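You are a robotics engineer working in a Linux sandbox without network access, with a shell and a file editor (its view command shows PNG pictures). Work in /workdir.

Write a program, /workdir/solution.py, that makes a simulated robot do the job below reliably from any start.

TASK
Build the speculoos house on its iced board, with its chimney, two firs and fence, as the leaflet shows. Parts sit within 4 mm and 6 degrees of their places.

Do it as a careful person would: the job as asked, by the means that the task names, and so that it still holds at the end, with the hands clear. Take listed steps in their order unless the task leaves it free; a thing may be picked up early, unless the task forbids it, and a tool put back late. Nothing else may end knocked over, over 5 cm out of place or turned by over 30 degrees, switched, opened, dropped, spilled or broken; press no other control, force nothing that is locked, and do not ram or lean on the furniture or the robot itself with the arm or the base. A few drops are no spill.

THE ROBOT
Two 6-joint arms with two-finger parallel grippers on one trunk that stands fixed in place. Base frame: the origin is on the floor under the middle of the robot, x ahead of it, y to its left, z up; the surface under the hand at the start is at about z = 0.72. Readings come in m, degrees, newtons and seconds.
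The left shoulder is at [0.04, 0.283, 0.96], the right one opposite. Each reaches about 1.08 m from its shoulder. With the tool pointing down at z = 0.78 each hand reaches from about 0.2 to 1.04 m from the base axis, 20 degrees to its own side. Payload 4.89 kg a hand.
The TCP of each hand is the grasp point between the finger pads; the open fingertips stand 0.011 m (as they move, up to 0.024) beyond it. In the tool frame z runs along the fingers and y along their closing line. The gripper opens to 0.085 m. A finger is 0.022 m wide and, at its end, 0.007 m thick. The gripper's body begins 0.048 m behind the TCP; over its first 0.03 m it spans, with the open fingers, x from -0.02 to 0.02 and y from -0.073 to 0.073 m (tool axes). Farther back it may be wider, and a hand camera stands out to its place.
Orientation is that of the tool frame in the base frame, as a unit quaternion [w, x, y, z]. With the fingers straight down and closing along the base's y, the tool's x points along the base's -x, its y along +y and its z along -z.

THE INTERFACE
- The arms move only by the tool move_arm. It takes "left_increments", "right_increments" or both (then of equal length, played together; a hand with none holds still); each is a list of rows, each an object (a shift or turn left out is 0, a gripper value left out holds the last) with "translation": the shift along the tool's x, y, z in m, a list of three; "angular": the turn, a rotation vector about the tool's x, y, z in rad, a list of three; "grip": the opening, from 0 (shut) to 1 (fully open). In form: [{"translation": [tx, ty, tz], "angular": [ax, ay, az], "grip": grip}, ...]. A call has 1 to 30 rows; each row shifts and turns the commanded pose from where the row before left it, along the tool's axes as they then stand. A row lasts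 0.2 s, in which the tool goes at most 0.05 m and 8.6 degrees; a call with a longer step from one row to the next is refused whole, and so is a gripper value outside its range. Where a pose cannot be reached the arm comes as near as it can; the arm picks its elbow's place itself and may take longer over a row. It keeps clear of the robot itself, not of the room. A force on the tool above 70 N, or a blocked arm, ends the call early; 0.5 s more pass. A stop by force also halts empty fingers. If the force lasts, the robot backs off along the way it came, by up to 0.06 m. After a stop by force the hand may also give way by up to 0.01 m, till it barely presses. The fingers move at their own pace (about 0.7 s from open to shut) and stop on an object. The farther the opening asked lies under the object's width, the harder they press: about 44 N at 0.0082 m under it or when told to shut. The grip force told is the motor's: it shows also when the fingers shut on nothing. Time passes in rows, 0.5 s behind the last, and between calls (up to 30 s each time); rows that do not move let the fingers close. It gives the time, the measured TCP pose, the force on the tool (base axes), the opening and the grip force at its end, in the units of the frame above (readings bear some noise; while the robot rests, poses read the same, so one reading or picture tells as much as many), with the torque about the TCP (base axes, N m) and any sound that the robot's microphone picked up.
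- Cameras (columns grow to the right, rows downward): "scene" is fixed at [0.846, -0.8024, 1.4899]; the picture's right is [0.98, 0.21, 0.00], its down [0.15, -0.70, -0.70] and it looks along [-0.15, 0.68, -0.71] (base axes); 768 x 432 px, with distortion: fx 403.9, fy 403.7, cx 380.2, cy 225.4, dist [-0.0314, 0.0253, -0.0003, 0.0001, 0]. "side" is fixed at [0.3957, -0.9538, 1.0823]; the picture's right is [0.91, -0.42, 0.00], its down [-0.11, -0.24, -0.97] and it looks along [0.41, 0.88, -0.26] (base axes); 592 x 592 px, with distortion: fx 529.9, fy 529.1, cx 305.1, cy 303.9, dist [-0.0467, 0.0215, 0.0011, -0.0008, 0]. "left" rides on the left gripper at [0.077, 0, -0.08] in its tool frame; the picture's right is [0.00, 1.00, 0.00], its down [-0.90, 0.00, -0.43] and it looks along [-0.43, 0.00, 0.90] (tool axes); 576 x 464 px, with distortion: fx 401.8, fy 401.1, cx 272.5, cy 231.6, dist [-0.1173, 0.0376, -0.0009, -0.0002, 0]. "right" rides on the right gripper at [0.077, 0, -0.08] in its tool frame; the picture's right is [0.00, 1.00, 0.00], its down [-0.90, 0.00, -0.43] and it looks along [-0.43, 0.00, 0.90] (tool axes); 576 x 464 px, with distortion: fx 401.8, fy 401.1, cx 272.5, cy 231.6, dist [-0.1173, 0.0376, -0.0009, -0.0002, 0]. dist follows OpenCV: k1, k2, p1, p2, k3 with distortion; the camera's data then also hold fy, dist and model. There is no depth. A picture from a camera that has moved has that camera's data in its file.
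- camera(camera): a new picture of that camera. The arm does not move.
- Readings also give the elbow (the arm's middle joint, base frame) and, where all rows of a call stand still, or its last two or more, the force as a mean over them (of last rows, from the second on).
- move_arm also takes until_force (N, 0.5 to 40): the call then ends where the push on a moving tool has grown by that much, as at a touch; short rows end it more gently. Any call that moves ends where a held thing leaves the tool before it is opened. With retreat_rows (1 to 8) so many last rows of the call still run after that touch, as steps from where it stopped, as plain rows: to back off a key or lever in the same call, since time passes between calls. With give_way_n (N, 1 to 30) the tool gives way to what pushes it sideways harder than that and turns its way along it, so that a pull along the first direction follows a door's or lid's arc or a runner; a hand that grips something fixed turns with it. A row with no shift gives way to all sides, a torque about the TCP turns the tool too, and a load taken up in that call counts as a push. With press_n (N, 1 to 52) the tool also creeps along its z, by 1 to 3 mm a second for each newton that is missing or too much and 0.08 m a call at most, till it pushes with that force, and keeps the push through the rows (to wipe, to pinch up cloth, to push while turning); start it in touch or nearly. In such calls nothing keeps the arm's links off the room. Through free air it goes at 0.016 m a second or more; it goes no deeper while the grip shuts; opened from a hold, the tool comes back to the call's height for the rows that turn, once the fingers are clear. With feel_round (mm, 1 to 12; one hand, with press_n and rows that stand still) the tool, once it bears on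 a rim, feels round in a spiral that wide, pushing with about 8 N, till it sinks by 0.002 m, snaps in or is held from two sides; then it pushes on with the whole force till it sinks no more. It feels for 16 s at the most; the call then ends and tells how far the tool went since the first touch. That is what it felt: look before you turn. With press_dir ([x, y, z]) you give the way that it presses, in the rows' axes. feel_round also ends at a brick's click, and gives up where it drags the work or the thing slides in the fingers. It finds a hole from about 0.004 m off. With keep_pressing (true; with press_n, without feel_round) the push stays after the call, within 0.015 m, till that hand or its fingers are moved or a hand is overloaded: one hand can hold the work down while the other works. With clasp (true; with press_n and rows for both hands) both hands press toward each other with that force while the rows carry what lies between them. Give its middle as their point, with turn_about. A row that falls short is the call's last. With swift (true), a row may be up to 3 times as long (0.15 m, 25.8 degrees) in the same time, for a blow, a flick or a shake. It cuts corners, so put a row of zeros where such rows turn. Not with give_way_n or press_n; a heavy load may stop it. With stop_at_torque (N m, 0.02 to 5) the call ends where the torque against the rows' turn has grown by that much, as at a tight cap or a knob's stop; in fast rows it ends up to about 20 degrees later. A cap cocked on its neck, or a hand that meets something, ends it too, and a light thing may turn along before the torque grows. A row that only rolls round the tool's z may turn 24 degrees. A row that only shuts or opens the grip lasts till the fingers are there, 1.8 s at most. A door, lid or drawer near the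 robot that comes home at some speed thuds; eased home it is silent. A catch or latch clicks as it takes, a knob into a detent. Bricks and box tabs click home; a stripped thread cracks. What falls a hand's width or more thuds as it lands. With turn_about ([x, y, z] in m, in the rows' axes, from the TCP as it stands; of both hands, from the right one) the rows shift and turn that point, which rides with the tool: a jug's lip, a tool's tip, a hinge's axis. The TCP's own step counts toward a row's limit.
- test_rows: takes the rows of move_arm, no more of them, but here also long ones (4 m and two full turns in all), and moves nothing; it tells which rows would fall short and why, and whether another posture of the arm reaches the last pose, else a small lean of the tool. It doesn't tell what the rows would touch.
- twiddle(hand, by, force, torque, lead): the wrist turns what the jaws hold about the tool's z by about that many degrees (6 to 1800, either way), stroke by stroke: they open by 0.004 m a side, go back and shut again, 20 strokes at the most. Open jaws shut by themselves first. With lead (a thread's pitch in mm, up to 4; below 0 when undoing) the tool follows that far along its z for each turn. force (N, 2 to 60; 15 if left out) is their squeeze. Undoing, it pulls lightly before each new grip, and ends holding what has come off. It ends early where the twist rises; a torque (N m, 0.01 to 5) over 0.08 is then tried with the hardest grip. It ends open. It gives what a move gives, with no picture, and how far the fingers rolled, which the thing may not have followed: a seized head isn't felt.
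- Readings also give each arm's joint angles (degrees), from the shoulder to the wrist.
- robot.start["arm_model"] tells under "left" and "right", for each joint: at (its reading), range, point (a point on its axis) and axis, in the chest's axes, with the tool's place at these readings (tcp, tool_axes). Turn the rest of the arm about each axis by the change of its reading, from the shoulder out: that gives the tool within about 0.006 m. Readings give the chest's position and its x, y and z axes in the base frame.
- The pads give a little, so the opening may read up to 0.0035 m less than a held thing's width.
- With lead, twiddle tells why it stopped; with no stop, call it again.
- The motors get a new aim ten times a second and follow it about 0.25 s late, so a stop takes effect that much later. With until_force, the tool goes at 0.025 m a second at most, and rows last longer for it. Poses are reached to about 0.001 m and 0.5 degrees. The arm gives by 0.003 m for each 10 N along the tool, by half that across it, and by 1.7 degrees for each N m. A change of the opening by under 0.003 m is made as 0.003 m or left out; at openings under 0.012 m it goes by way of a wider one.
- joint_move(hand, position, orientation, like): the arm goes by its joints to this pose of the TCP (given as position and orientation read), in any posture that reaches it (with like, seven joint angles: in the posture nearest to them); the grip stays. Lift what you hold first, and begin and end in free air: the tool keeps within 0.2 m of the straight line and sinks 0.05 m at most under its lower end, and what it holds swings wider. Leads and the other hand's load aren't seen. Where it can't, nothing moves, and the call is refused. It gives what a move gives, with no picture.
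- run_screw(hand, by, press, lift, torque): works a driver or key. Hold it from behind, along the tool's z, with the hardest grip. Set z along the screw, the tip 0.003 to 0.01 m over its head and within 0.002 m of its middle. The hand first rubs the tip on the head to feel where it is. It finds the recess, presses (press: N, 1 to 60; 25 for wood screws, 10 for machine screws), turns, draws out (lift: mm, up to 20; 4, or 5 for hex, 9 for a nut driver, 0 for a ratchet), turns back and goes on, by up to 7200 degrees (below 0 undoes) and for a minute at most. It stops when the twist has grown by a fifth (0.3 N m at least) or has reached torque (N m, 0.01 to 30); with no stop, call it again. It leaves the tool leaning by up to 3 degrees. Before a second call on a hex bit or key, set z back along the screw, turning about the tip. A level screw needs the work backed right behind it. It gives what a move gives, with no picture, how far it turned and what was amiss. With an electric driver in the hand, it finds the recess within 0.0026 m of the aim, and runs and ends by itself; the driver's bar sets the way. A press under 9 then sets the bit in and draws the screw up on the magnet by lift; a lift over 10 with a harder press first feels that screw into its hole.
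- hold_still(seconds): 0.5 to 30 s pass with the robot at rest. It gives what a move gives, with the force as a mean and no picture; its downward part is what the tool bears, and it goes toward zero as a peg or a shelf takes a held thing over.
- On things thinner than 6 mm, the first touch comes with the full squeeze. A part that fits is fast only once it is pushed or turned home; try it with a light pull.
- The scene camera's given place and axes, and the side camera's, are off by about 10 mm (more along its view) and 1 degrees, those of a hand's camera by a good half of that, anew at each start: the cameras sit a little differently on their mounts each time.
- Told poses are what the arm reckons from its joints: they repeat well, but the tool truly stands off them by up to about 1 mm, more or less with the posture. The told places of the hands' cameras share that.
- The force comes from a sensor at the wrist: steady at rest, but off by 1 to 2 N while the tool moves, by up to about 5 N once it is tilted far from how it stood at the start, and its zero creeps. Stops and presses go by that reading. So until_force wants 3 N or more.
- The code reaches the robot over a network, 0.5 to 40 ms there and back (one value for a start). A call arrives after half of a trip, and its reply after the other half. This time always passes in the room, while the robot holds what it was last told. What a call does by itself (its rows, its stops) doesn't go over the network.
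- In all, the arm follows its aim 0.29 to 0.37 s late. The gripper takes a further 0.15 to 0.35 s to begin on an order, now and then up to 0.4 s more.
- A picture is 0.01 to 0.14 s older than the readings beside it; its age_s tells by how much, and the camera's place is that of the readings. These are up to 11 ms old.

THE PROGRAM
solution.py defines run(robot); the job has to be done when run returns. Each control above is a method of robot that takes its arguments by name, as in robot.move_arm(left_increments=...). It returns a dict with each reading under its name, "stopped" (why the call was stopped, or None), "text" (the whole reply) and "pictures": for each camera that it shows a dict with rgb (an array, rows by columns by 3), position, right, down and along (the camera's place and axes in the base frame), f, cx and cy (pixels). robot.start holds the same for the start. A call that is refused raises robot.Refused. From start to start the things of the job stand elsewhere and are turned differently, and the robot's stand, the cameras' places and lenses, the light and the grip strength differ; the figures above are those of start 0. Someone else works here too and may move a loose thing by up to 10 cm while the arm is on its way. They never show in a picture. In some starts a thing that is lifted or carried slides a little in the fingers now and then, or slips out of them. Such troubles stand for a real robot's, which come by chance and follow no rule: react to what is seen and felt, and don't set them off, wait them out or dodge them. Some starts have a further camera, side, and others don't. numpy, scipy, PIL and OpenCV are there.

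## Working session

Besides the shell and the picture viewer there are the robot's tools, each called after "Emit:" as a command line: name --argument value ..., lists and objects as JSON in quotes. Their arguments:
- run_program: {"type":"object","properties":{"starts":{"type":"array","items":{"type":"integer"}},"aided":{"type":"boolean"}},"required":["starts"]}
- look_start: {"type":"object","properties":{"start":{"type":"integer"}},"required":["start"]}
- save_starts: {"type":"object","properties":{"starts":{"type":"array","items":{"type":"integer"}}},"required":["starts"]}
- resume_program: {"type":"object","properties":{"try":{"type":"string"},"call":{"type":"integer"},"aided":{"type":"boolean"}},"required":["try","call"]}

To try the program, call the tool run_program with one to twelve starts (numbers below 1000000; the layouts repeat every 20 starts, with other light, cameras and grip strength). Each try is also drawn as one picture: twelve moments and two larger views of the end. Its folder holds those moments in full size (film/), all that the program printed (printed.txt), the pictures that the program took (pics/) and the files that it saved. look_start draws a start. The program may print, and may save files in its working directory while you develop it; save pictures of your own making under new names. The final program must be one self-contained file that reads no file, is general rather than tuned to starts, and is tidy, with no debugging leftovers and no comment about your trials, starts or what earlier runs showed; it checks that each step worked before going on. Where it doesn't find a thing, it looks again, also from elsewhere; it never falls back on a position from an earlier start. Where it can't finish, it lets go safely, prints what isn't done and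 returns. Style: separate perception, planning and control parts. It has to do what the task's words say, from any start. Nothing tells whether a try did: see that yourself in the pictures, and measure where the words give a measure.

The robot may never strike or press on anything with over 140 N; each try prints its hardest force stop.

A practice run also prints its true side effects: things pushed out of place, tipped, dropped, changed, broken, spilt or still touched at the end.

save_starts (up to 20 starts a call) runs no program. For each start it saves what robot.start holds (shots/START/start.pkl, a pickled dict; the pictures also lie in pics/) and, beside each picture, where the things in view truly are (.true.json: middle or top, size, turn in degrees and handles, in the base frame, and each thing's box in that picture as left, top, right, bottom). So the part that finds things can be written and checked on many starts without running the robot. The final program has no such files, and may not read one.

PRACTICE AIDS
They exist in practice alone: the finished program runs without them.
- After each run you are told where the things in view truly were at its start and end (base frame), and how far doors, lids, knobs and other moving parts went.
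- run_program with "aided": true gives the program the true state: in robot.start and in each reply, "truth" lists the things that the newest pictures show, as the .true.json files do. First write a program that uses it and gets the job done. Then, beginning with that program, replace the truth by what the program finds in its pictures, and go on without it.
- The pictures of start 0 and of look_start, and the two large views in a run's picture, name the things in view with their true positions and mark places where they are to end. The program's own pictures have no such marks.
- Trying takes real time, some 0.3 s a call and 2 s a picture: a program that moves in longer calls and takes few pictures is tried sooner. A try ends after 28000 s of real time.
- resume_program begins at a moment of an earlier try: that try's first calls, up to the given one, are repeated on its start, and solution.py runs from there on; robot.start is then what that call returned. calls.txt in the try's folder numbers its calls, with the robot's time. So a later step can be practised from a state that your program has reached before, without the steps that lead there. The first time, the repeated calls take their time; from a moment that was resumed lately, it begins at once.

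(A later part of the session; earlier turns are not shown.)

```bash
cd /workdir && cat src/80_job.py src/70_control.py
```

```text
# ======================================================================================================================
# The job
# ======================================================================================================================

PARKED = {hand: shift((0.42, side * 0.5, 1.12)) @ POINTING_DOWN for hand, side in (("left", 1), ("right", -1))}
OVERVIEWS = {"left": [(0.70, 0.16), (0.86, 0.14), (0.52, 0.10)], "right": [(0.70, -0.26), (0.86, -0.32), (0.52, -0.30)]}
CALIBRATION_ATTITUDES = [(-90, 0, 0), (-45, 22, -18), (0, -12, 0), (0, 32, 0), (45, 22, 18), (90, 0, 0)]
SEARCH_ATTITUDES = [(-50, 18, -14), (0, 0, 0), (50, 18, 14)]
# A part that touches this near above its seat is between its guides, and settles there when it is let go.
CAUGHT_WITHIN = {"side wall": 14 * MM, "pointed fir": 14 * MM, "roof": 10 * MM, "chimney": 10 * MM}
CAUGHT_IN_GROOVE = 19 * MM
NUDGES = [(0, 0), (1.2, 0), (-1.2, 0), (0, 1.2), (0, -1.2)]
LIGHT_TOUCH = 4.5
ATTEMPTS = 16


class Builder:
    """Surveys the table, and then takes, carries, sets and checks one part after the other."""

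    def __init__(self, robot):
        chest = np.array(robot.start["chest position"])
        self.hands = {name: Hand(robot, name) for name in HANDS}
        self.scene = Scene()
        self.planner = Planner(self.scene, {name: Arm(robot.start["arm_model"][name], chest) for name in HANDS})
        self.hand = self.hands["left"]

    # Getting about

    def switch_to(self, name):
        """Makes one hand the working hand, and the other an obstacle to it."""
        self.hand, idle = self.hands[name], self.hands[other(name)]
        self.scene.idle_hand = Thing("hand", idle.pose, hand_shape(round(idle.opening)))

    def travel(self, end):
        """Brings the working hand, with whatever it carries, over the scene to a pose."""
        hand, load = self.hand, self.hand.load
        way = self.planner.route(hand.name, hand.pose, end, round(hand.opening), load and load.part, load and load.hold)
        if way is None:
            raise Setback("there is no clear way")
        for leg, stride in zip(way, (0.026, 0.03, 0.026) if load else (0.03, 0.049, 0.026)):
            hand.go(leg, stride)

    def park(self, name):
        self.switch_to(name)
        if apart(self.hand.pose, PARKED[name])[0] > 0.03:
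            self.travel(PARKED[name])

    def use(self, name):
        """Goes on with one hand, after the other has made room."""
        self.park(other(name))
        self.switch_to(name)

    def view_of(self, target, distance, attitude=(0, 0, 0)):
        """A view of a point, in a list that is empty if the working hand cannot get there."""
        for farther in (0, 0.05, 0.1):
            tool = self.planner.viewpoint(self.hand.name, np.array(target), distance + farther, *attitude)
            if tool is not None:
                with suppress(Setback):
                    self.travel(tool)
                    return [self.hand.look()]
        return []

    def look_around(self, target, distance):
        self.hand.set_opening(FULL_OPENING)
        return [view for attitude in SEARCH_ATTITUDES for view in self.view_of(target, distance, attitude)]

    # Survey

    def overview(self, name, number):
        self.use(name)
        return self.view_of((*OVERVIEWS[name][number], self.scene.table), 0.52, (0, 16, 0))

    def survey(self):
        """Finds everything, and learns on the board how the cameras sit."""
        scene = self.scene
        unknown = Thing("unknown", shift(UP * scene.table), Shape([block((300, 1300), (-800, 800), (0, 135))]))
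        scene.things.append(unknown)
        for hand in self.hands.values():
            hand.go([raised(hand.pose, max(0.0, 1.06 - hand.pose[2, 3]))], 0.04)
        views = []
        for number in range(3):
            views += self.overview("left", number) + self.overview("right", number)
            scene.board = scene.seek("board", views, missed=unknown)
            if scene.board:
                break
        else:
            raise Stuck("the board was not found")
        for name in reversed(HANDS):
            views += self.calibrate(name) + self.overview(name, 1)
        scene.things = [scene.board]
        if scene.take_stock(views):
            views += self.overview("left", 2) + self.overview("right", 2)
        for spot in itertools.product((0.5, 0.7, 0.9), (-0.45, -0.2, 0.2)):
            if set(scene.take_stock(views)) <= {"leaflet"}:
                break
            self.use("left" if spot[1] > 0 else "right")
            views += self.look_around((*spot, scene.table), 0.36)
        scene.map_table(views)

    def calibrate(self, name):
        """Shows the board to a camera from all sides, to learn how it sits on its mount. Gives the views."""
        self.use(name)
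        for _ in range(2):
            views = [view for attitude in CALIBRATION_ATTITUDES
                     for view in self.view_of(self.scene.board.pose[:3, 3], 0.31, attitude)]
            if views and self.scene.calibrate(views):
                return views
        raise Stuck(f"the {name} camera could not be calibrated")

    # Keeping track

    def find_again(self, thing):
        """Looks for a thing around its last place, ever more widely and with either hand. Gives the views, or None."""
        spot = (*thing.centre[:2], self.scene.table)
        for name, distance in itertools.product((self.hand.name, other(self.hand.name)), (0.32, 0.5)):
            self.use(name)
            views = self.look_around(spot, distance)
            if views and self.scene.relocate(thing, views, 0.45 * distance):
                return views
        return None

    def inspect(self):
        """Looks over the board and all that stands on it, and updates what is out of place."""
        board = self.scene.board
        views = self.look_around(raised(board.pose, 0.03)[:3, 3], 0.33)
        result = self.scene.measure(board, views, 5 * MM)
        if result.is_convincing:
            self.scene.put(board, result.pose)
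        else:
            views = self.find_again(board) or []
        for part in self.scene.review(views):
            self.find_again(part)

    def miss(self, part):
        """Looks for a part that is not where it was, and gives up the present attempt."""
        if not self.hands[other(self.hand.name)].load:
            self.find_again(part)
        raise Setback(f"the {part.kind} was not where it had been")

    def update(self, part, views, slack):
        """Measures a part again."""
        result = self.scene.measure(part, views, slack)
        if not result.is_convincing:
            self.miss(part)
        self.scene.put(part, result.pose)

    def views_beside(self, part, tool, count):
        """Views of a part from the sides of a grasp."""
        views = []
        for pose in self.planner.side_views(self.hand.name, part, tool, round(self.hand.opening))[:count]:
            with suppress(Setback):
                self.travel(pose)
                views.append(self.hand.look())
        return views

    # One part

    def take(self, part, grasp):
        """Measures a part from the side and from straight ahead, and grips it."""
        scene, hand, opening = self.scene, self.hand, self.planner.approach_opening(grasp.width)
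        hand.set_opening(opening)
        views = self.views_beside(part, part.pose @ grasp.tool, 1 if tilt(part.pose) < 2 else 2)
        if scene.base_under(part.centre) is scene.board:
            scene.measure_board(views)
        if views:
            self.update(part, views, 8 * MM)
        self.travel(backed(part.pose @ grasp.tool))
        view = hand.look()
        if views and not scene.is_still_there(part, view):
            self.miss(part)
        self.update(part, views + [view], 3 * MM)
        if scene.check_seat(part):
            raise Setback(f"the {part.kind} sits in its place after all")
        tool = part.pose @ grasp.tool
        if not self.planner.can_take(hand.name, part, tool, grasp.width, 0, leeway=2.3 * MM):
            raise Setback(f"the fingers have no room at the {part.kind}")
        hand.align(backed(tool), np.array([0, 0, 0.02]))
        if hand.feel_toward(tool) > 3 * MM or not hand.grip(grasp.width):
            hand.set_opening(opening)
            hand.go([backed(tool)], 0.01)
            raise Setback(f"the fingers did not get hold of the {part.kind}")
        hand.load = Load(part, grasp, between_pads(inverse(hand.pose) @ part.pose, grasp), part.pose)

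    def lift(self):
        """Raises the held part out of what surrounds it."""
        hand, part = self.hand, self.hand.load.part
        if hand.feel_toward(raised(hand.pose, self.planner.free_height(part, part.pose)), 5 * MM, 14) > 5 * MM:
            hand.let_go()
            raise Setback(f"the {part.kind} did not come free")

    def hand_over(self, move):
        """Offers the held part in mid-air, where the other hand takes it."""
        giver = self.hand
        self.travel(move.target @ inverse(giver.load.hold))
        giver.rest()
        self.switch_to(move.onward.hand)
        self.take(move.part, move.onward.grasp)
        giver.let_go(80)
        self.use(move.onward.hand)

    def hover(self, move):
        """Brings the held part over its target, measuring the board on the way. Gives the tool's pose at the target."""
        scene, hand, part = self.scene, self.hand, move.part

        def tool():
            up_slope = mm(-1.0 * (part.kind == "roof"))
            target = move.target if move.seat is None else scene.board.pose @ move.seat @ up_slope
            return target @ inverse(hand.load.hold)

        def measured():
            view = hand.look()
            if move.seat is not None and scene.measure_board([view]) is False:
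                raise Setback("the board was not where it had been")
            return view
        rise = self.planner.free_height(part, tool() @ hand.load.hold)
        top = next((h for h in (0.05, 0.03, 0.01) if self.planner.arms[hand.name].reaches(raised(tool(), rise + h))), 0)
        self.travel(raised(tool(), rise + top))
        measured()
        low = rise + min(top, 0.008)
        if hand.feel_toward(raised(tool(), low), 5 * MM, 6) > 4 * MM:
            raise Setback(f"the {part.kind} touched something above its place")
        view = measured()
        held = scene.measure_held(part, view)
        if held.is_convincing:
            hand.load = hand.load._replace(hold=inverse(hand.pose) @ held.pose)
        hand.align(raised(tool(), low), hand.load.hold[:3, 3])
        return tool()

    def lower(self, tool):
        """Lowers the held part with a light touch until it is in place. Where it stops short, tries a little aside."""
        hand, kind, hold = self.hand, self.hand.load.part.kind, self.hand.load.hold
        for count, nudge in enumerate(NUDGES):
            if count:
                hand.go([raised(hand.pose, 6 * MM)], 0.006)
            way = way_in(kind, tool @ hold @ mm(*nudge), hand.pose[2, 3] - tool[2, 3])
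            hand.follow([pose @ inverse(hold) for pose in way], until_force=LIGHT_TOUCH)
            if hand.pose[2, 3] - tool[2, 3] < CAUGHT_WITHIN.get(kind, CAUGHT_IN_GROOVE):
                return
        raise Setback(f"the {kind} did not go in")

    def set_down(self, move):
        """Sets the held part at its target, lets go and checks how it stands."""
        scene, part = self.scene, move.part
        tool = self.hover(move)
        self.lower(tool)
        pose = tool @ self.hand.load.hold
        self.hand.let_go()
        part.pose = pose
        views = [self.hand.look()] + self.views_beside(part, tool, 1)
        scene.measure_board(views)
        result = scene.measure(part, views, 8 * MM)
        if result.is_convincing:
            scene.put(part, result.pose)
        elif not self.find_again(part):
            raise Setback(f"the {part.kind} was not seen after it was set down")
        if move.seat is not None and not scene.check_seat(part):
            raise Setback(f"the {part.kind} does not sit right")

    def attempt(self, kind):
        """One try at bringing a part to one of its seats, or nearer to them."""
        self.scene.idle_hand = None
        move = self.planner.next_move(kind)
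        if move is None:
            if not [part for part in self.scene.loose(kind) if self.find_again(part)]:
                raise Stuck(f"the {kind} was not found")
            raise Setback(f"no hand can bring the {kind} to its place")
        self.use(move.hand)
        self.take(move.part, move.grasp)
        self.lift()
        if move.onward:
            self.hand_over(move)
        self.set_down(move.onward or move)
        self.planner.tries.clear()

    # When something has gone wrong

    def put_back(self):
        """Returns the held part to where it was taken from, or stands it elsewhere, to be taken anew."""
        scene, hand = self.scene, self.hand
        part, grasp, hold, origin = hand.load
        hand.feel_toward(raised(hand.pose, self.planner.free_height(part, part.pose) + 10 * MM), 5 * MM, 14)
        places = self.planner.stopovers(part)
        if origin[2, 3] < scene.table + 0.1:
            places.insert(len(places) if scene.base_under(origin[:3, 3]) is scene.board else 0, (None, origin))
        for _, pose in places:
            tool, rise = pose @ inverse(hold), self.planner.free_height(part, pose) + 15 * MM
            if (self.planner.strain(hand.name, tool, rise) < np.inf
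                    and self.planner.can_leave(hand.name, part, tool, grasp.width, rise, leeway=TIGHT)):
                self.travel(raised(tool, rise))
                hand.feel_toward(raised(tool, -6 * MM), 1.5 * MM)
                hand.let_go()
                part.pose = pose
                return
        raise Stuck(f"the {part.kind} cannot be set down")

    def recover(self):
        """Frees both hands, finds what has fallen, and looks over the house if that may have been disturbed."""
        for hand in [hand for hand in self.hands.values() if hand.load]:
            part = hand.load.part
            self.use(hand.name)
            hand.rest()
            with suppress(Setback):
                if hand.is_holding:
                    self.put_back()
            if hand.is_holding:
                raise Stuck(f"the {part.kind} cannot be set down")
            if hand.load:
                hand.load, part.pose = None, raised(part.pose, self.scene.table - part.centre[2])
                views = self.find_again(part)
                if views is None:
                    raise Stuck(f"the {part.kind} fell and was not found")
                self.scene.review(views)
            self.inspect()

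    def let_go_safely(self):
        """Lowers whatever is still held until it rests on something, lets go and takes the hands away."""
        for name, hand in self.hands.items():
            with suppress(Setback):
                if hand.is_holding:
                    hand.feel_toward(raised(hand.pose, self.scene.table - hand.pose[2, 3]))
                    hand.let_go()
            hand.load = None
            with suppress(Setback):
                self.park(name)

    # The whole house

    def unfinished(self):
        """The kinds of part that still have open seats, in the order of the leaflet."""
        return [kind for kind in PARTS if not self.scene.board or self.scene.open_seats(kind)]

    def build(self):
        self.survey()
        attempts = Counter()
        while self.unfinished():
            kind = self.unfinished()[0]
            attempts[kind] += 1
            if attempts[kind] > ATTEMPTS:
                raise Stuck(f"the {kind} could not be built in")
            with suppress(Setback):
                if any(hand.load for hand in self.hands.values()):
                    self.recover()
                else:
                    self.attempt(kind)
            with suppress(Setback):
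                if not self.unfinished():
                    self.inspect()


def run(robot):
    builder = Builder(robot)
    try:
        builder.build()
    except Exception as trouble:
        print(f"Stopped, because {trouble}. Not built in: {', '.join(builder.unfinished()) or 'nothing'}.")
    builder.let_go_safely()


# ======================================================================================================================
# Control
# ======================================================================================================================

class Setback(Exception):
    """A step did not go as planned."""


class Stuck(Exception):
    """A step failed in a way that another try will not mend."""


# What a hand carries: the part, the grasp, the part's pose in the tool's frame, and the pose it was taken from.
Load = namedtuple("Load", "part grasp hold origin")


class Hand:
    """Moves one hand, works its fingers and takes its pictures."""

    def __init__(self, robot, name):
        self.robot, self.name, self.reading, self.camera, self.load = robot, name, robot.start, Camera(), None

    @property
    def pose(self):
        w, x, y, z = self.reading[f"{self.name}_orientation"]
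        return frame(Rotation.from_quat([x, y, z, w]).as_matrix(), self.reading[f"{self.name}_position"])

    @property
    def opening(self):
        return self.reading[f"{self.name}_gripper_width"] / MM

    @property
    def squeeze(self):
        return self.reading[f"{self.name}_gripper_force"]

    @property
    def is_holding(self):
        return self.load is not None and self.squeeze > 1.5 and self.opening > self.load.grasp.width - 5

    def note(self, reading):
        """Takes in a reading, and with it where the carried part now is."""
        self.reading = reading
        if self.load:
            self.load.part.pose = self.pose @ self.load.hold

    def look(self):
        self.rest()
        picture = self.robot.camera(camera=self.name)["pictures"][self.name]
        return View(picture, self.camera, self.pose, self.opening)

    def send(self, rows, **options):
        """Plays rows, and gives the reason if they were cut short."""
        for first in range(0, len(rows), 30):
            try:
                self.note(self.robot.move_arm(**{f"{self.name}_increments": rows[first:first + 30]}, **options))
            except self.robot.Refused as refusal:
                raise Setback(f"a move was refused: {refusal}") from refusal
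            if self.reading["stopped"]:
                return self.reading["stopped"]
        return None

    def rest(self):
        """Waits until the arm stands still."""
        for _ in range(8):
            before = self.pose
            self.note(self.robot.hold_still(seconds=0.5))
            distance, angle = apart(before, self.pose)
            if distance < 0.3 * MM and angle < 0.15:
                break

    def follow(self, poses, **options):
        """Goes through poses and comes to rest. Gives the reason if it was stopped on the way."""
        if not poses:
            return None
        steps = [untwist(inverse(a) @ b) for a, b in zip([self.pose] + poses, poses)]
        stopped = self.send([{"translation": s[:3].tolist(), "angular": s[3:].tolist()} for s in steps], **options)
        distance, angle = apart(self.pose, poses[-1])
        if stopped or distance > 1.2 * MM or angle > 0.6:
            self.rest()
        if self.load and not self.is_holding:
            raise Setback(f"the {self.load.part.kind} slipped out of the fingers")
        return stopped

    def go(self, corners, stride):
        """Goes straight from pose to pose through free air."""
        stopped = self.follow([pose for a, b in zip([self.pose] + corners, corners) for pose in line(a, b, stride)])
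        if stopped:
            raise Setback(f"the {self.name} hand was stopped: {stopped}")
        if corners and apart(self.pose, corners[-1])[0] > 15 * MM:
            raise Setback(f"the {self.name} hand fell short of its aim")

    def align(self, pose, point):
        """Goes to a pose, and corrects until a point of the tool's frame is where it should be."""
        for _ in range(4):
            self.go([pose], 0.015)
            if np.linalg.norm(apply(self.pose, point) - apply(pose, point)) < 0.7 * MM:
                break

    def feel_toward(self, pose, stride=2.5 * MM, touch=5.0):
        """Goes slowly toward a pose until it touches something. Gives the distance that is left."""
        self.follow(line(self.pose, pose, stride), until_force=touch)
        return apart(self.pose, pose)[0]

    def set_opening(self, opening):
        self.send([{"grip": float(np.clip(opening / FULL_OPENING, 0, 1))}])

    def grip(self, width):
        """Closes on a part of a width (mm), as gently as will hold it. Tells whether it holds something.

        The fingers may close with their full force when asked for less than 6 mm, so wider openings are tried first.
        """
        openings = [6.02] * 6 + [4.8, 4.2, 3.5] if width == PLATE else [width - depth for depth in (2.4, 3.5, 5)]
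        for opening in openings:
            self.set_opening(width + 2.2)
            self.set_opening(opening)
            if self.squeeze > (3.5 if width == PLATE else 6.0):
                break
        return self.squeeze > 2.5 and abs(self.opening - width) < 4

    def let_go(self, distance=STANDOFF):
        """Lets the part settle between barely open fingers, then opens them and backs off (mm)."""
        width, self.load = self.load.grasp.width, None
        self.set_opening(width + 3)
        self.rest()
        self.set_opening(narrow_opening(width))
        self.go([backed(self.pose, distance)], 0.01)
```

```bash
cd /workdir && cat src/35_fit.py src/30_views.py src/20_kit.py
```

```text
Contours = namedtuple("Contours", "points first second colours flat groups")
Matches = namedtuple("Matches", "points pixels normals weights rim scale expected")


class Fit(namedtuple("Fit", "pose count expected")):
    """A measured pose, with the number of edge points that agree with it and the number that should."""

    @property
    def share(self):
        return self.count / max(self.expected, 1)

    @property
    def is_convincing(self):
        return self.share >= 0.55 and self.count >= 25


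@lru_cache(maxsize=None)
def contours(kind):
    """The edges by which a kind of thing is measured: those of its prisms, and the rims of its patches."""
    shape = SHAPES[kind]
    spacing = np.clip(np.linalg.norm(shape.high - shape.low) / 70, 1.5 * MM, 5 * MM)
    rows = [prism.edges(spacing) + (prism.colour, False) for prism in shape.prisms if prism.colour]
    for outline, colour, place in shape.patches:
        flat, outward = along_outline(counter_clockwise(outline), min(spacing, 3 * MM))
        rows.append((apply(place, lifted(flat, 0)), np.tile(-place[:3, 1], (len(flat), 1)),
                     lifted(outward if colour else -outward, 0) @ place[:3, :3].T, colour or "biscuit", True))
    points, first, second, colours, flat = zip(*rows)
    counts = [len(p) for p in points]
    points, first, second = (np.concatenate(column) for column in (points, first, second))
    colours, flat = np.repeat([COLOURS.index(c) for c in colours], counts), np.repeat(flat, counts)
    alike = np.column_stack([np.repeat(range(len(counts)), counts), np.round(np.c_[first, second], 2) * ~flat[:, None]])
    groups = np.unique(alike + 0.0, axis=0, return_inverse=True)[1].ravel()
    return Contours(points, first, second, colours, flat, groups)


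def step_response(profiles, lengths, middle, window):
    """For each offset within the window: the mean of a profile before it, less the mean behind it."""
    sums = np.cumsum(np.pad(profiles, ((0, 0), (1, 0))), axis=1)
    at = np.tile(np.arange(middle - window, middle + window + 1), (len(profiles), 1))
    before, here, behind = (np.take_along_axis(sums, at + side * lengths[:, None], axis=1) for side in (-1, 0, 1))
    return (2 * here - before - behind) / lengths[:, None]


def sharpen(view, pixels, normals):
    """Edge positions to a fraction of a pixel, and the contrast at each."""
    offsets = np.arange(-3.5, 3.6, 0.5)
    colours = pick_pixels(view.rgb, pixels[:, None] + normals[:, None] * offsets[:, None], cv2.INTER_LINEAR)
    change = colours[:, -4:].mean(1) - colours[:, :4].mean(1)
    slopes = np.einsum("nkc,nc->nk", colours[:, 2:] - colours[:, :-2], unit(change))
    slopes = np.maximum(slopes - 0.35 * slopes.max(1, keepdims=True), 0) + 1e-6
    return pixels + normals * (slopes @ offsets[1:-1] / slopes.sum(1))[:, None], np.linalg.norm(change, axis=1)


def match_edges(view, thing, others, slack):
    """Looks across each visible edge of a thing, as far as the slack, for the place where its colour ends.

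    Where there is biscuit on both sides of an edge, only the shading changes, and only a short slack will do.
    """
    edges = contours(thing.kind)
    toward = apply(inverse(thing.pose), view.pose[:3, 3]) - edges.points
    first, second = (np.sum(normals * unit(toward), axis=1) for normals in (edges.first, edges.second))
    crease = ~edges.flat & (first > 0.1) & (second > 0.1)
    used = np.where(edges.flat, first > 0.3, ((first > 0) != (second > 0)) & (np.maximum(first, second) > 0.1)) | crease
    inward = -np.where((first > second)[:, None], edges.second, edges.first) * ~edges.flat[:, None]
    used[used] = view.unhidden(apply(thing.pose, edges.points[used]), [thing] + others, thing)
    used[used] = view.unhidden(apply(thing.pose, (edges.points + MM * inward)[used]), [thing], thing)
    outward = edges.second + edges.first * ~edges.flat[:, None]
    rim = used & ~edges.flat & ~crease & (edges.colours == COLOURS.index("biscuit"))
    if rim.any():
        beside = apply(thing.pose, edges.points[rim] + MM * outward[rim])
        crease[rim] = view.backed_by(beside, [t for t in [thing] + others if t.kind in PARTS], 0)
    used &= ~crease | (slack < 2.1 * MM)
    if used.sum() < 4:
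        return None
    points, first, second, colours, _, groups = (column[used] for column in edges)
    crease, scale = crease[used], view.focal[0] / np.linalg.norm(toward[used], axis=1)
    pixels, ahead, outside = (view.project(apply(thing.pose, points + MM * step))
                              for step in (0, unit(np.cross(first, second)), outward[used]))
    normals = unit(ahead - pixels)[:, ::-1] * (1, -1)
    normals *= np.sign(np.sum((outside - pixels) * normals, axis=1) + 1e-9)[:, None]

    window = int(np.clip(slack * np.median(scale), 3, 60))
    lengths = np.clip(3 * MM * scale, 3, 10).astype(int)
    lines = pixels[:, None] + normals[:, None] * (np.arange(-window - 10, window + 10) + 0.5)[:, None]
    own = pick_pixels(view.labels, lines) == colours[:, None]
    response = step_response(own.astype(float), lengths, window + 10, window)
    shading = step_response(pick_pixels(view.rgb, lines)[..., 0] / 12, np.full(len(own), 3), window + 10, window)
    within = own[:, 8:-8].mean(1) > 0.9
    response[crease] = np.abs(shading[crease]) * within[crease, None]
    best = np.argmax(response - 0.3 * np.linspace(-1, 1, 2 * window + 1) ** 2, axis=1)
    found = response[np.arange(len(best)), best] > 0.6
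    places, contrast = sharpen(view, pixels + normals * (best - window)[:, None], normals)
    clear = pick_pixels(view.free, places[None])[0] > 0
    found &= clear
    shared_error = np.sqrt(1 + np.bincount(groups, found)[groups] / 6)
    weights = np.where(crease, 0.7, 1.0) / (0.4 + 8 / (contrast + 1)) / shared_error
    return Matches(apply(thing.pose, points[found]), places[found], normals[found], weights[found], ~crease[found],
                   scale[found], found.sum() + np.sum(~found & ~crease & ~within & clear))


def fit(things, views, others, spread, slack, axes=None, calibrate=False):
    """The pose of the first of some things, moved as one, at which their edges meet those in the views.

    The spread tells how far they may be from their present poses along and about the axes (mm, degrees), which are the
    first thing's unless given, and the slack how far their edges are looked for. The unknowns are that step, the
    pixels by which blur swells an outline and, with calibrate, the camera's mount.
    """
    spread = np.r_[np.array(spread[:3]) * MM, np.radians(spread[3:]), 0.5]
    if calibrate:
        spread = np.r_[spread, [6 * MM] * 3, np.radians([1.0] * 3)]
    axes, step = things[0].pose if axes is None else axes, np.zeros(len(spread))

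    def motion(at):
        return axes @ twist(at[:6]) @ inverse(axes)

    def misses(at):
        since = motion(at) @ inverse(matched_at)
        return np.concatenate([
            np.sum((view.project(apply(since, m.points), view.told @ twist(at[7:]) if calibrate else None) - m.pixels)
                   * m.normals, axis=1) + at[6] * m.rim for view, m in pairs])

    for reach in (slack, slack, max(slack / 2, 2 * MM), max(slack / 4, 2 * MM), 1.5 * MM, 1.2 * MM):
        matched_at = motion(step)
        trials = [Thing(thing.kind, matched_at @ thing.pose) for thing in things]
        pairs = [(view, match_edges(view, trial, others + [t for t in trials if t is not trial], reach))
                 for view in views for trial in trials]
        pairs = [(view, m) for view, m in pairs if m]
        expected = sum(m.expected for _, m in pairs)
        if sum(len(m.points) for _, m in pairs) < 8:
            return Fit(things[0].pose, 0, expected)
        weights = np.concatenate([m.weights for _, m in pairs])
        base = misses(step)
        slopes = np.column_stack([(misses(step + 1e-5 * axis) - base) / 1e-5 for axis in np.eye(len(step))]) * spread
        change = np.zeros(len(step))
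        for scale in np.geomspace(max(np.percentile(np.abs(base), 95), 0.7), 0.7, 8):
            trust = weights ** 2 / (1 + ((base + slopes @ change) / scale) ** 2)
            change = -np.linalg.solve(slopes.T @ (slopes * trust[:, None]) + np.eye(len(step)),
                                      slopes.T @ (base * trust) + step / spread)
        step = step + change * spread
        if calibrate:
            views[0].camera.mount = twist(step[7:])
    near = np.concatenate([m.scale for _, m in pairs]) * (0.4 if len(views) == 1 else 0.8) * MM
    agreeing = np.abs(misses(step)) < np.maximum(near, 1.5 if len(views) == 1 else 2.0)
    return Fit(motion(step) @ things[0].pose, int(agreeing.sum()), expected)


# ======================================================================================================================
# Perception
# ======================================================================================================================

COLOURS = ("other", "table", "white", "biscuit", "wood", "pink", "red", "yellow", "green")
TABLE_TINT = np.exp([-0.2, 0.0, 0.137])


def classify(rgb):
    """The index in COLOURS for each pixel of a white-balanced picture."""
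    hue, saturation, value = cv2.split(cv2.cvtColor(rgb, cv2.COLOR_RGB2HSV))
    hue = (hue + 60) % 360 - 60
    browner = 27 + 5.5 * saturation - np.clip((70 - value) / 8, 0, 5)
    lit = value > 28
    rules = {
        "table": (hue > 180) & (hue < 213) & (saturation > 0.17) & (value > 45),
        "white": (saturation < 0.15) & (value > 70),
        "biscuit": (hue > 14) & (hue < browner) & (saturation > 0.4) & lit,
        "wood": (hue >= browner) & (hue < 39.5) & (saturation > 0.25) & lit,
        "pink": (hue > -35) & (hue < 12) & (saturation >= 0.15) & (saturation < 0.56) & (value > 50),
        "red": (hue > -25) & (hue < 12) & (saturation >= 0.56) & lit,
        "yellow": (hue >= 39.5) & (hue < 60) & (saturation > 0.4) & lit,
        "green": (hue > 75) & (hue < 165) & (saturation > 0.35) & lit,
    }
    return np.select(list(rules.values()), [COLOURS.index(name) for name in rules]).astype(np.uint8)


def pick_pixels(image, pixels, interpolation=cv2.INTER_NEAREST):
    """The picture's values at a two-dimensional array of pixel positions."""
    return cv2.remap(image, pixels.astype(np.float32), None, interpolation, borderMode=cv2.BORDER_REPLICATE)


class Camera:
    """What is learnt about a hand camera: its colour cast, and how it sits on its mount."""

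    def __init__(self):
        self.cast, self.mount = None, np.eye(4)

    def balanced(self, rgb):
        """A picture without the cast, which is told once from the table's colour."""
        rgb = rgb.astype(np.float32)
        if self.cast is None:
            pixels = cv2.blur(rgb, (5, 5)).reshape(-1, 3) + 1
            tints = pixels / pixels[:, 1:2]
            blueness = np.log(tints[:, 2] / tints[:, 0])
            table = (blueness > 0.12) & (blueness < 0.6) & (pixels[:, 1] > 60)
            if table.mean() < 0.1:
                return rgb
            self.cast = (np.median(tints[table], axis=0) / TABLE_TINT).astype(np.float32)
        return rgb / self.cast


class View:
    """A picture of a hand camera, with the pose and the opening (mm) of the hand that took it."""

    def __init__(self, picture, camera, tool, opening):
        self.camera, self.tool = camera, tool
        self.rgb = camera.balanced(np.asarray(picture["rgb"]))
        self.labels = classify(cv2.GaussianBlur(self.rgb, (0, 0), 0.6))
        axes = np.column_stack([picture[name] for name in ("right", "down", "along")])
        self.told = frame(Rotation.from_matrix(axes).as_matrix(), picture["position"])
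        self.focal = np.array([picture["f"], picture.get("fy", picture["f"])])
        self.centre, self.distortion = np.array([picture["cx"], picture["cy"]]), picture.get("dist", np.zeros(5))
        self.hand = hand_shape(round(opening))

    @property
    def pose(self):
        return self.told @ self.camera.mount

    def project(self, points, pose=None):
        """Pixel positions of points in the base frame; far outside for those that the lens does not take in."""
        local = apply(inverse(self.pose if pose is None else pose), points)
        depth = np.maximum(local[..., 2], 0.2 * np.hypot(local[..., 0], local[..., 1]) + 1e-6)
        x, y = local[..., 0] / depth, local[..., 1] / depth
        k1, k2, p1, p2, k3 = self.distortion
        square = np.minimum(x * x + y * y, 1.5)
        radial = 1 + square * (k1 + square * (k2 + square * k3))
        bent = (x * radial + 2 * p1 * x * y + p2 * (square + 2 * x * x),
                y * radial + 2 * p2 * x * y + p1 * (square + 2 * y * y))
        return np.stack(bent, axis=-1) * self.focal + self.centre

    @cached_property
    def free(self):
        """A mask of the pixels that show neither the picture's rim nor the hand itself."""
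        mask = np.zeros(self.labels.shape, np.uint8)
        mask[3:-3, 3:-3] = 1
        for prism in self.hand.prisms[-6:]:
            outline = np.concatenate([prism.outline, along_outline(prism.outline, 3 * MM)[0]])
            points = np.concatenate([lifted(outline, side * prism.half) for side in (-1, 1)])
            pixels = self.project(apply(self.tool @ prism.place, points))
            cv2.fillConvexPoly(mask, cv2.convexHull(np.clip(pixels, -3000, 3000).astype(np.int32)), 0)
        return cv2.erode(mask, np.ones((9, 9), np.uint8))

    def unhidden(self, points, things, own=None):
        """Which points lie in the picture with nothing in front of them. A point's own thing hides it only sharply."""
        if not len(points):
            return np.zeros(0, bool)
        shown = pick_pixels(self.free, self.project(points)[None])[0] > 0
        eye = self.pose[:3, 3]
        for thing in things:
            if shown.any():
                to_body = inverse(thing.pose)
                margin = -0.4 * MM if thing is own else 1.0 * MM
                shown[shown] = ~thing.shape.hides(apply(to_body, eye), apply(to_body, points[shown]), margin)
        return shown

    def backed_by(self, points, things, margin):
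        """Which points show in front of one of the things, or within a margin of that."""
        eye, backed = self.pose[:3, 3], np.zeros(len(points), bool)
        for thing in things:
            to_body = inverse(thing.pose)
            backed |= thing.shape.hides(apply(to_body, eye), apply(to_body, eye + 3 * (points - eye)), margin)
        return backed


# The kit. Upright parts have their origin in the middle of their foot, x along them and z up. A roof half has its
# origin under its middle and x toward its eave. The board and the racks have theirs in the middle of their tops.

NOMINAL_TABLE = 0.72
PLATE = 7.0
PITCH = 42.0
BOARD_HEIGHT, RACK_HEIGHT = 12.0, 9.0
TOP_HEIGHTS = {"board": BOARD_HEIGHT, "wall rack": RACK_HEIGHT, "roof rack": RACK_HEIGHT, "leaflet": 0.0}
KNOB_X, KNOB_TOP = 11.5, 24.5
HOOK_CORNER = (65.7, 64.3)
FACING_UP = turn("x", -90)
LEAFLET_FACE = turn("y", 27.8) @ turn("z", -90)


def plate(half_outline, patches):
    """A flat biscuit with the same patches on both faces."""
    both = [(outline, colour, turn("z", angle) @ mm(y=-PLATE / 2)) for outline, colour in patches for angle in (0, 180)]
    return Shape([Prism(mirrored(half_outline), PLATE, "biscuit")], both)


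def window(half_width, low, high):
    return oblong(-half_width, half_width, low, high), None


def rails(x, y, half_length, height, groove):
    return [block((x - half_length, x + half_length), (low, low + 5), (0, height))
            for low in (y - groove / 2 - 5, y + groove / 2)]


def board_shape():
    prisms = [block((-160, 160), (-105, 105), (-BOARD_HEIGHT, 0))]
    for x, y, rail, stop in ((0, -12, 33, 61), (0, 68, 33, 61), (62, -78, 36, 37), (-62, -78, 36, 37)):
        prisms += rails(x, y, rail, 11, 8)
        prisms += [block((x + s * (stop + 2.5) - 2.5, x + s * (stop + 2.5) + 2.5), (y - 9, y + 9), (0, 11))
                   for s in (-1, 1)]
    for x, y in FIR_SOCKETS:
        prisms.append(block((x - 22, x + 22), (y - 14, y + 14), (0, 11)))
    ring = np.array([(np.cos(a), np.sin(a)) for a in np.radians(np.arange(0, 360, 30))]) * 6.0
    sweets = [(ring + (x, y), colour, mm(z=0.6) @ FACING_UP) for x, y, colour in SWEETS]
    return Shape(prisms, [(oblong(-159.8, 159.8, -104.8, 104.8), "white", mm(z=-0.5) @ FACING_UP)] + sweets)


def rack_shape(width, slots):
    prisms = [block((-width / 2, width / 2), (-135, 135), (-RACK_HEIGHT, 0), "wood")]
    for _, x, y, half_length in slots:
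        prisms += rails(x, y, half_length, 14, 10)
    return Shape(prisms)


FIR_SOCKETS = ((118, 30), (-118, 0))
SWEETS = ((3, -34, "red"), (-3, -51, "yellow"), (3, -68, "green"), (-3, -85, "red"))
RACK_SLOTS = {
    "wall rack": (("fence", -46, -100, 34), ("fence", 46, -100, 34), ("side wall", 0, -45, 60), ("side wall", 0, 5, 60),
                  ("door gable", 0, 55, 60), ("window gable", 0, 105, 60)),
    "roof rack": (("forked fir", -55, -50, 20), ("forked fir", -55, 0, 20),
                  ("pointed fir", -55, 50, 20), ("pointed fir", -55, 100, 20)),
}
GABLE = [(58.5, 0), (60, 1.5), (60, 40.5), (76.3, 62.6), (76.5, 66), (71.9, 70.1), HOOK_CORNER, (48.6, 79.7),
         (47, 76.8), (47, 36), (39, 36), (39, 85.3), (37.3, 89.9), (0, 123.5)]
FIR = [(14, 0), (15.5, 1.5), (15.5, 13.6), (32, 15.8), (18, 37.2), (25.6, 37.3), (13, 58.5), (17.7, 58.7)]
NEEDLES = [([(side * x, z) for x, z in outline], "green") for side in (-1, 1) for outline in (
    [(8, 18.5), (25.3, 18.5), (14, 35), (8, 35)], [(8, 40.3), (20.3, 40.3), (10, 56), (8, 56)])]
DOOR = mirrored([(15, 9), (15, 40), (13.9, 45.7), (10.6, 50.6), (5.7, 53.9), (0, 55)])

SHAPES = {
    "board": board_shape(),
    "wall rack": rack_shape(190, RACK_SLOTS["wall rack"]),
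    "roof rack": rack_shape(220, RACK_SLOTS["roof rack"]),
    "leaflet": Shape([Prism([(0, 0), (190, 0), (190, 100), (140, 266)], 420)],
                     [(oblong(-210, 210, 1, 298), "white", LEAFLET_FACE)]),
    "door gable": plate(GABLE, [(DOOR, None), window(8.7, 73.6, 91.6)]),
    "window gable": plate(GABLE, [window(18.6, 24.3, 53.7)]),
    "side wall": plate([(34.5, 0), (36, 2.5), (36, 37), (44, 37), (44, 2.5), (45.5, 0), (56, 0), (56, 77)],
                       [window(18.3, 28, 55.3)]),
    "fence": plate([(34.5, 0), (36, 1.5), (36, 30), (27, 40), (18, 30), (9, 40), (0, 30)], []),
    "forked fir": plate(FIR + [(8, 74), (5.5, 74), (4, 71.5), (4, 35)], NEEDLES),
    "pointed fir": plate([(4, 36.2), (4, 2.5), (5.5, 0)] + FIR + [(0, 88)], NEEDLES),
    "roof": Shape([block((-43.5, 43.5), (-58, 58), (0, PLATE), "biscuit"),
                   block((KNOB_X - 13, KNOB_X + 13), (-12, 12), (PLATE, KNOB_TOP), "pink")]),
    "chimney": Shape([Prism(mirrored([(0, 14.6), (16.2, 0), (18, 0), (18, 40)]), 22, "biscuit"),
                      block((-18, 18), (-11, 11), (40, 44), "white")]),
}

BASES = ("board", *RACK_SLOTS)
BLOCKS = ("roof", "chimney")

HOUSE = mm(y=28)
ROOF_PLACE = mm(HOOK_CORNER[0], 0, HOOK_CORNER[1]) @ turn("y", PITCH) @ mm(x=-43.5)
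STEPS = (
    ("door gable", [mm(y=-12)]),
    ("window gable", [mm(y=68)]),
    ("side wall", [HOUSE @ mm(x=side * 43) @ turn("z", 90) for side in (-1, 1)]),
    ("roof", [HOUSE @ turn("z", angle) @ ROOF_PLACE for angle in (0, 180)]),
    ("chimney", [HOUSE @ mm(z=118.3)]),
    ("forked fir", [mm(x, y) for x, y in FIR_SOCKETS]),
    ("pointed fir", [mm(x, y) @ turn("z", 90) for x, y in FIR_SOCKETS]),
    ("fence", [mm(side * 62, -78) for side in (-1, 1)]),
)
SEATS = dict(STEPS)
PARTS = list(SEATS)
BUILT_OVER_BY = {"door gable": ("side wall",), "window gable": ("side wall",), "side wall": ("roof",),
                 "roof": ("chimney",), "forked fir": ("pointed fir",)}
# The height above its seat at which a plate's foot meets its guides, and half the length of a foot in a groove.
ENTRY_HEIGHTS = {"door gable": 11, "window gable": 11, "fence": 11, "forked fir": 11,
                 "side wall": 36, "pointed fir": 35}
HALF_FEET = {"door gable": 60, "window gable": 60, "fence": 36}


def seatings(kind, seat):
    """The poses in which a part fills a seat: all but the roof halves fit it either way round."""
    return [seat @ turn("z", angle) for angle in ((0,) if kind == "roof" else (0, 180))]


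def cocked(kind, seat):
    """The poses in which a plate can come to rest with one end on a stop of its groove."""
    half = HALF_FEET.get(kind)
    return [seat @ mm(side * (half - 4)) @ turn("y", side * np.degrees(4.7 / half)) @ mm(-side * half)
            for side in (-1, 1) if half]


# The hand, in the tool's frame.

POINTING_DOWN = turn("y", 180)
CAMERA_MOUNT = frame(np.array([[0, 1, 0], [-0.9026, 0, -0.4305], [-0.4305, 0, 0.9026]]).T, (0.077, 0, -0.08))
FULL_OPENING = 85.0
PAD_DEPTH = 12.0


def finger_reach(opening):
    """How far the fingertips stand beyond the TCP at an opening (both mm)."""
    return 24.3 - 13.3 * (max(opening - 15, 0) / 70) ** 2.3


@lru_cache(maxsize=None)
def hand_shape(opening):
    """The gripper with its camera at an opening (mm)."""
    inner, tip = opening / 2, finger_reach(opening)
    knuckle_y, knuckle_z = (np.interp(opening, (7, 25, 85), values) for values in ((63, 66, 69), (-67, -71, -88)))
    finger = [(inner + 6, tip - 6), (inner + 13.5, tip - 6), (inner + 13.5, tip - 38), (inner + 6, tip - 38)]
    link = [(inner, tip - 38), (inner + 15, tip - 39), (inner + 30, tip - 45), (knuckle_y, knuckle_z + 3),
            (knuckle_y - 2, knuckle_z - 7), (40, -90), (5, -82), (6, -65)]
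    pad = [(11, tip - 38), (11, tip - 4), (9.5, tip - 1.2), (7, tip)]
    prisms = [Prism(mirrored([(43, -100), (43, -78), (22, -48)]), 40, None, turn("z", 90)),
              block((-55, -30), (-19, 19), (-123, -83)),
              Prism([(63, -93), (83, -83), (98, -107), (77, -116), (36, -128), (36, -114), (68, -103)], 30),
              Prism([(39 * np.cos(a), 39 * np.sin(a)) for a in np.radians(np.arange(0, 360, 30))], 110, None,
                    mm(z=-155) @ turn("x", 90))]
    for side in (90, -90):
        prisms += [Prism(finger, 15, None, turn("z", side)), Prism(link, 32, None, turn("z", side)),
                   Prism(mirrored(pad), 7, None, mm(y=np.sign(side) * (inner + 3.5)))]
    return Shape(prisms)
```

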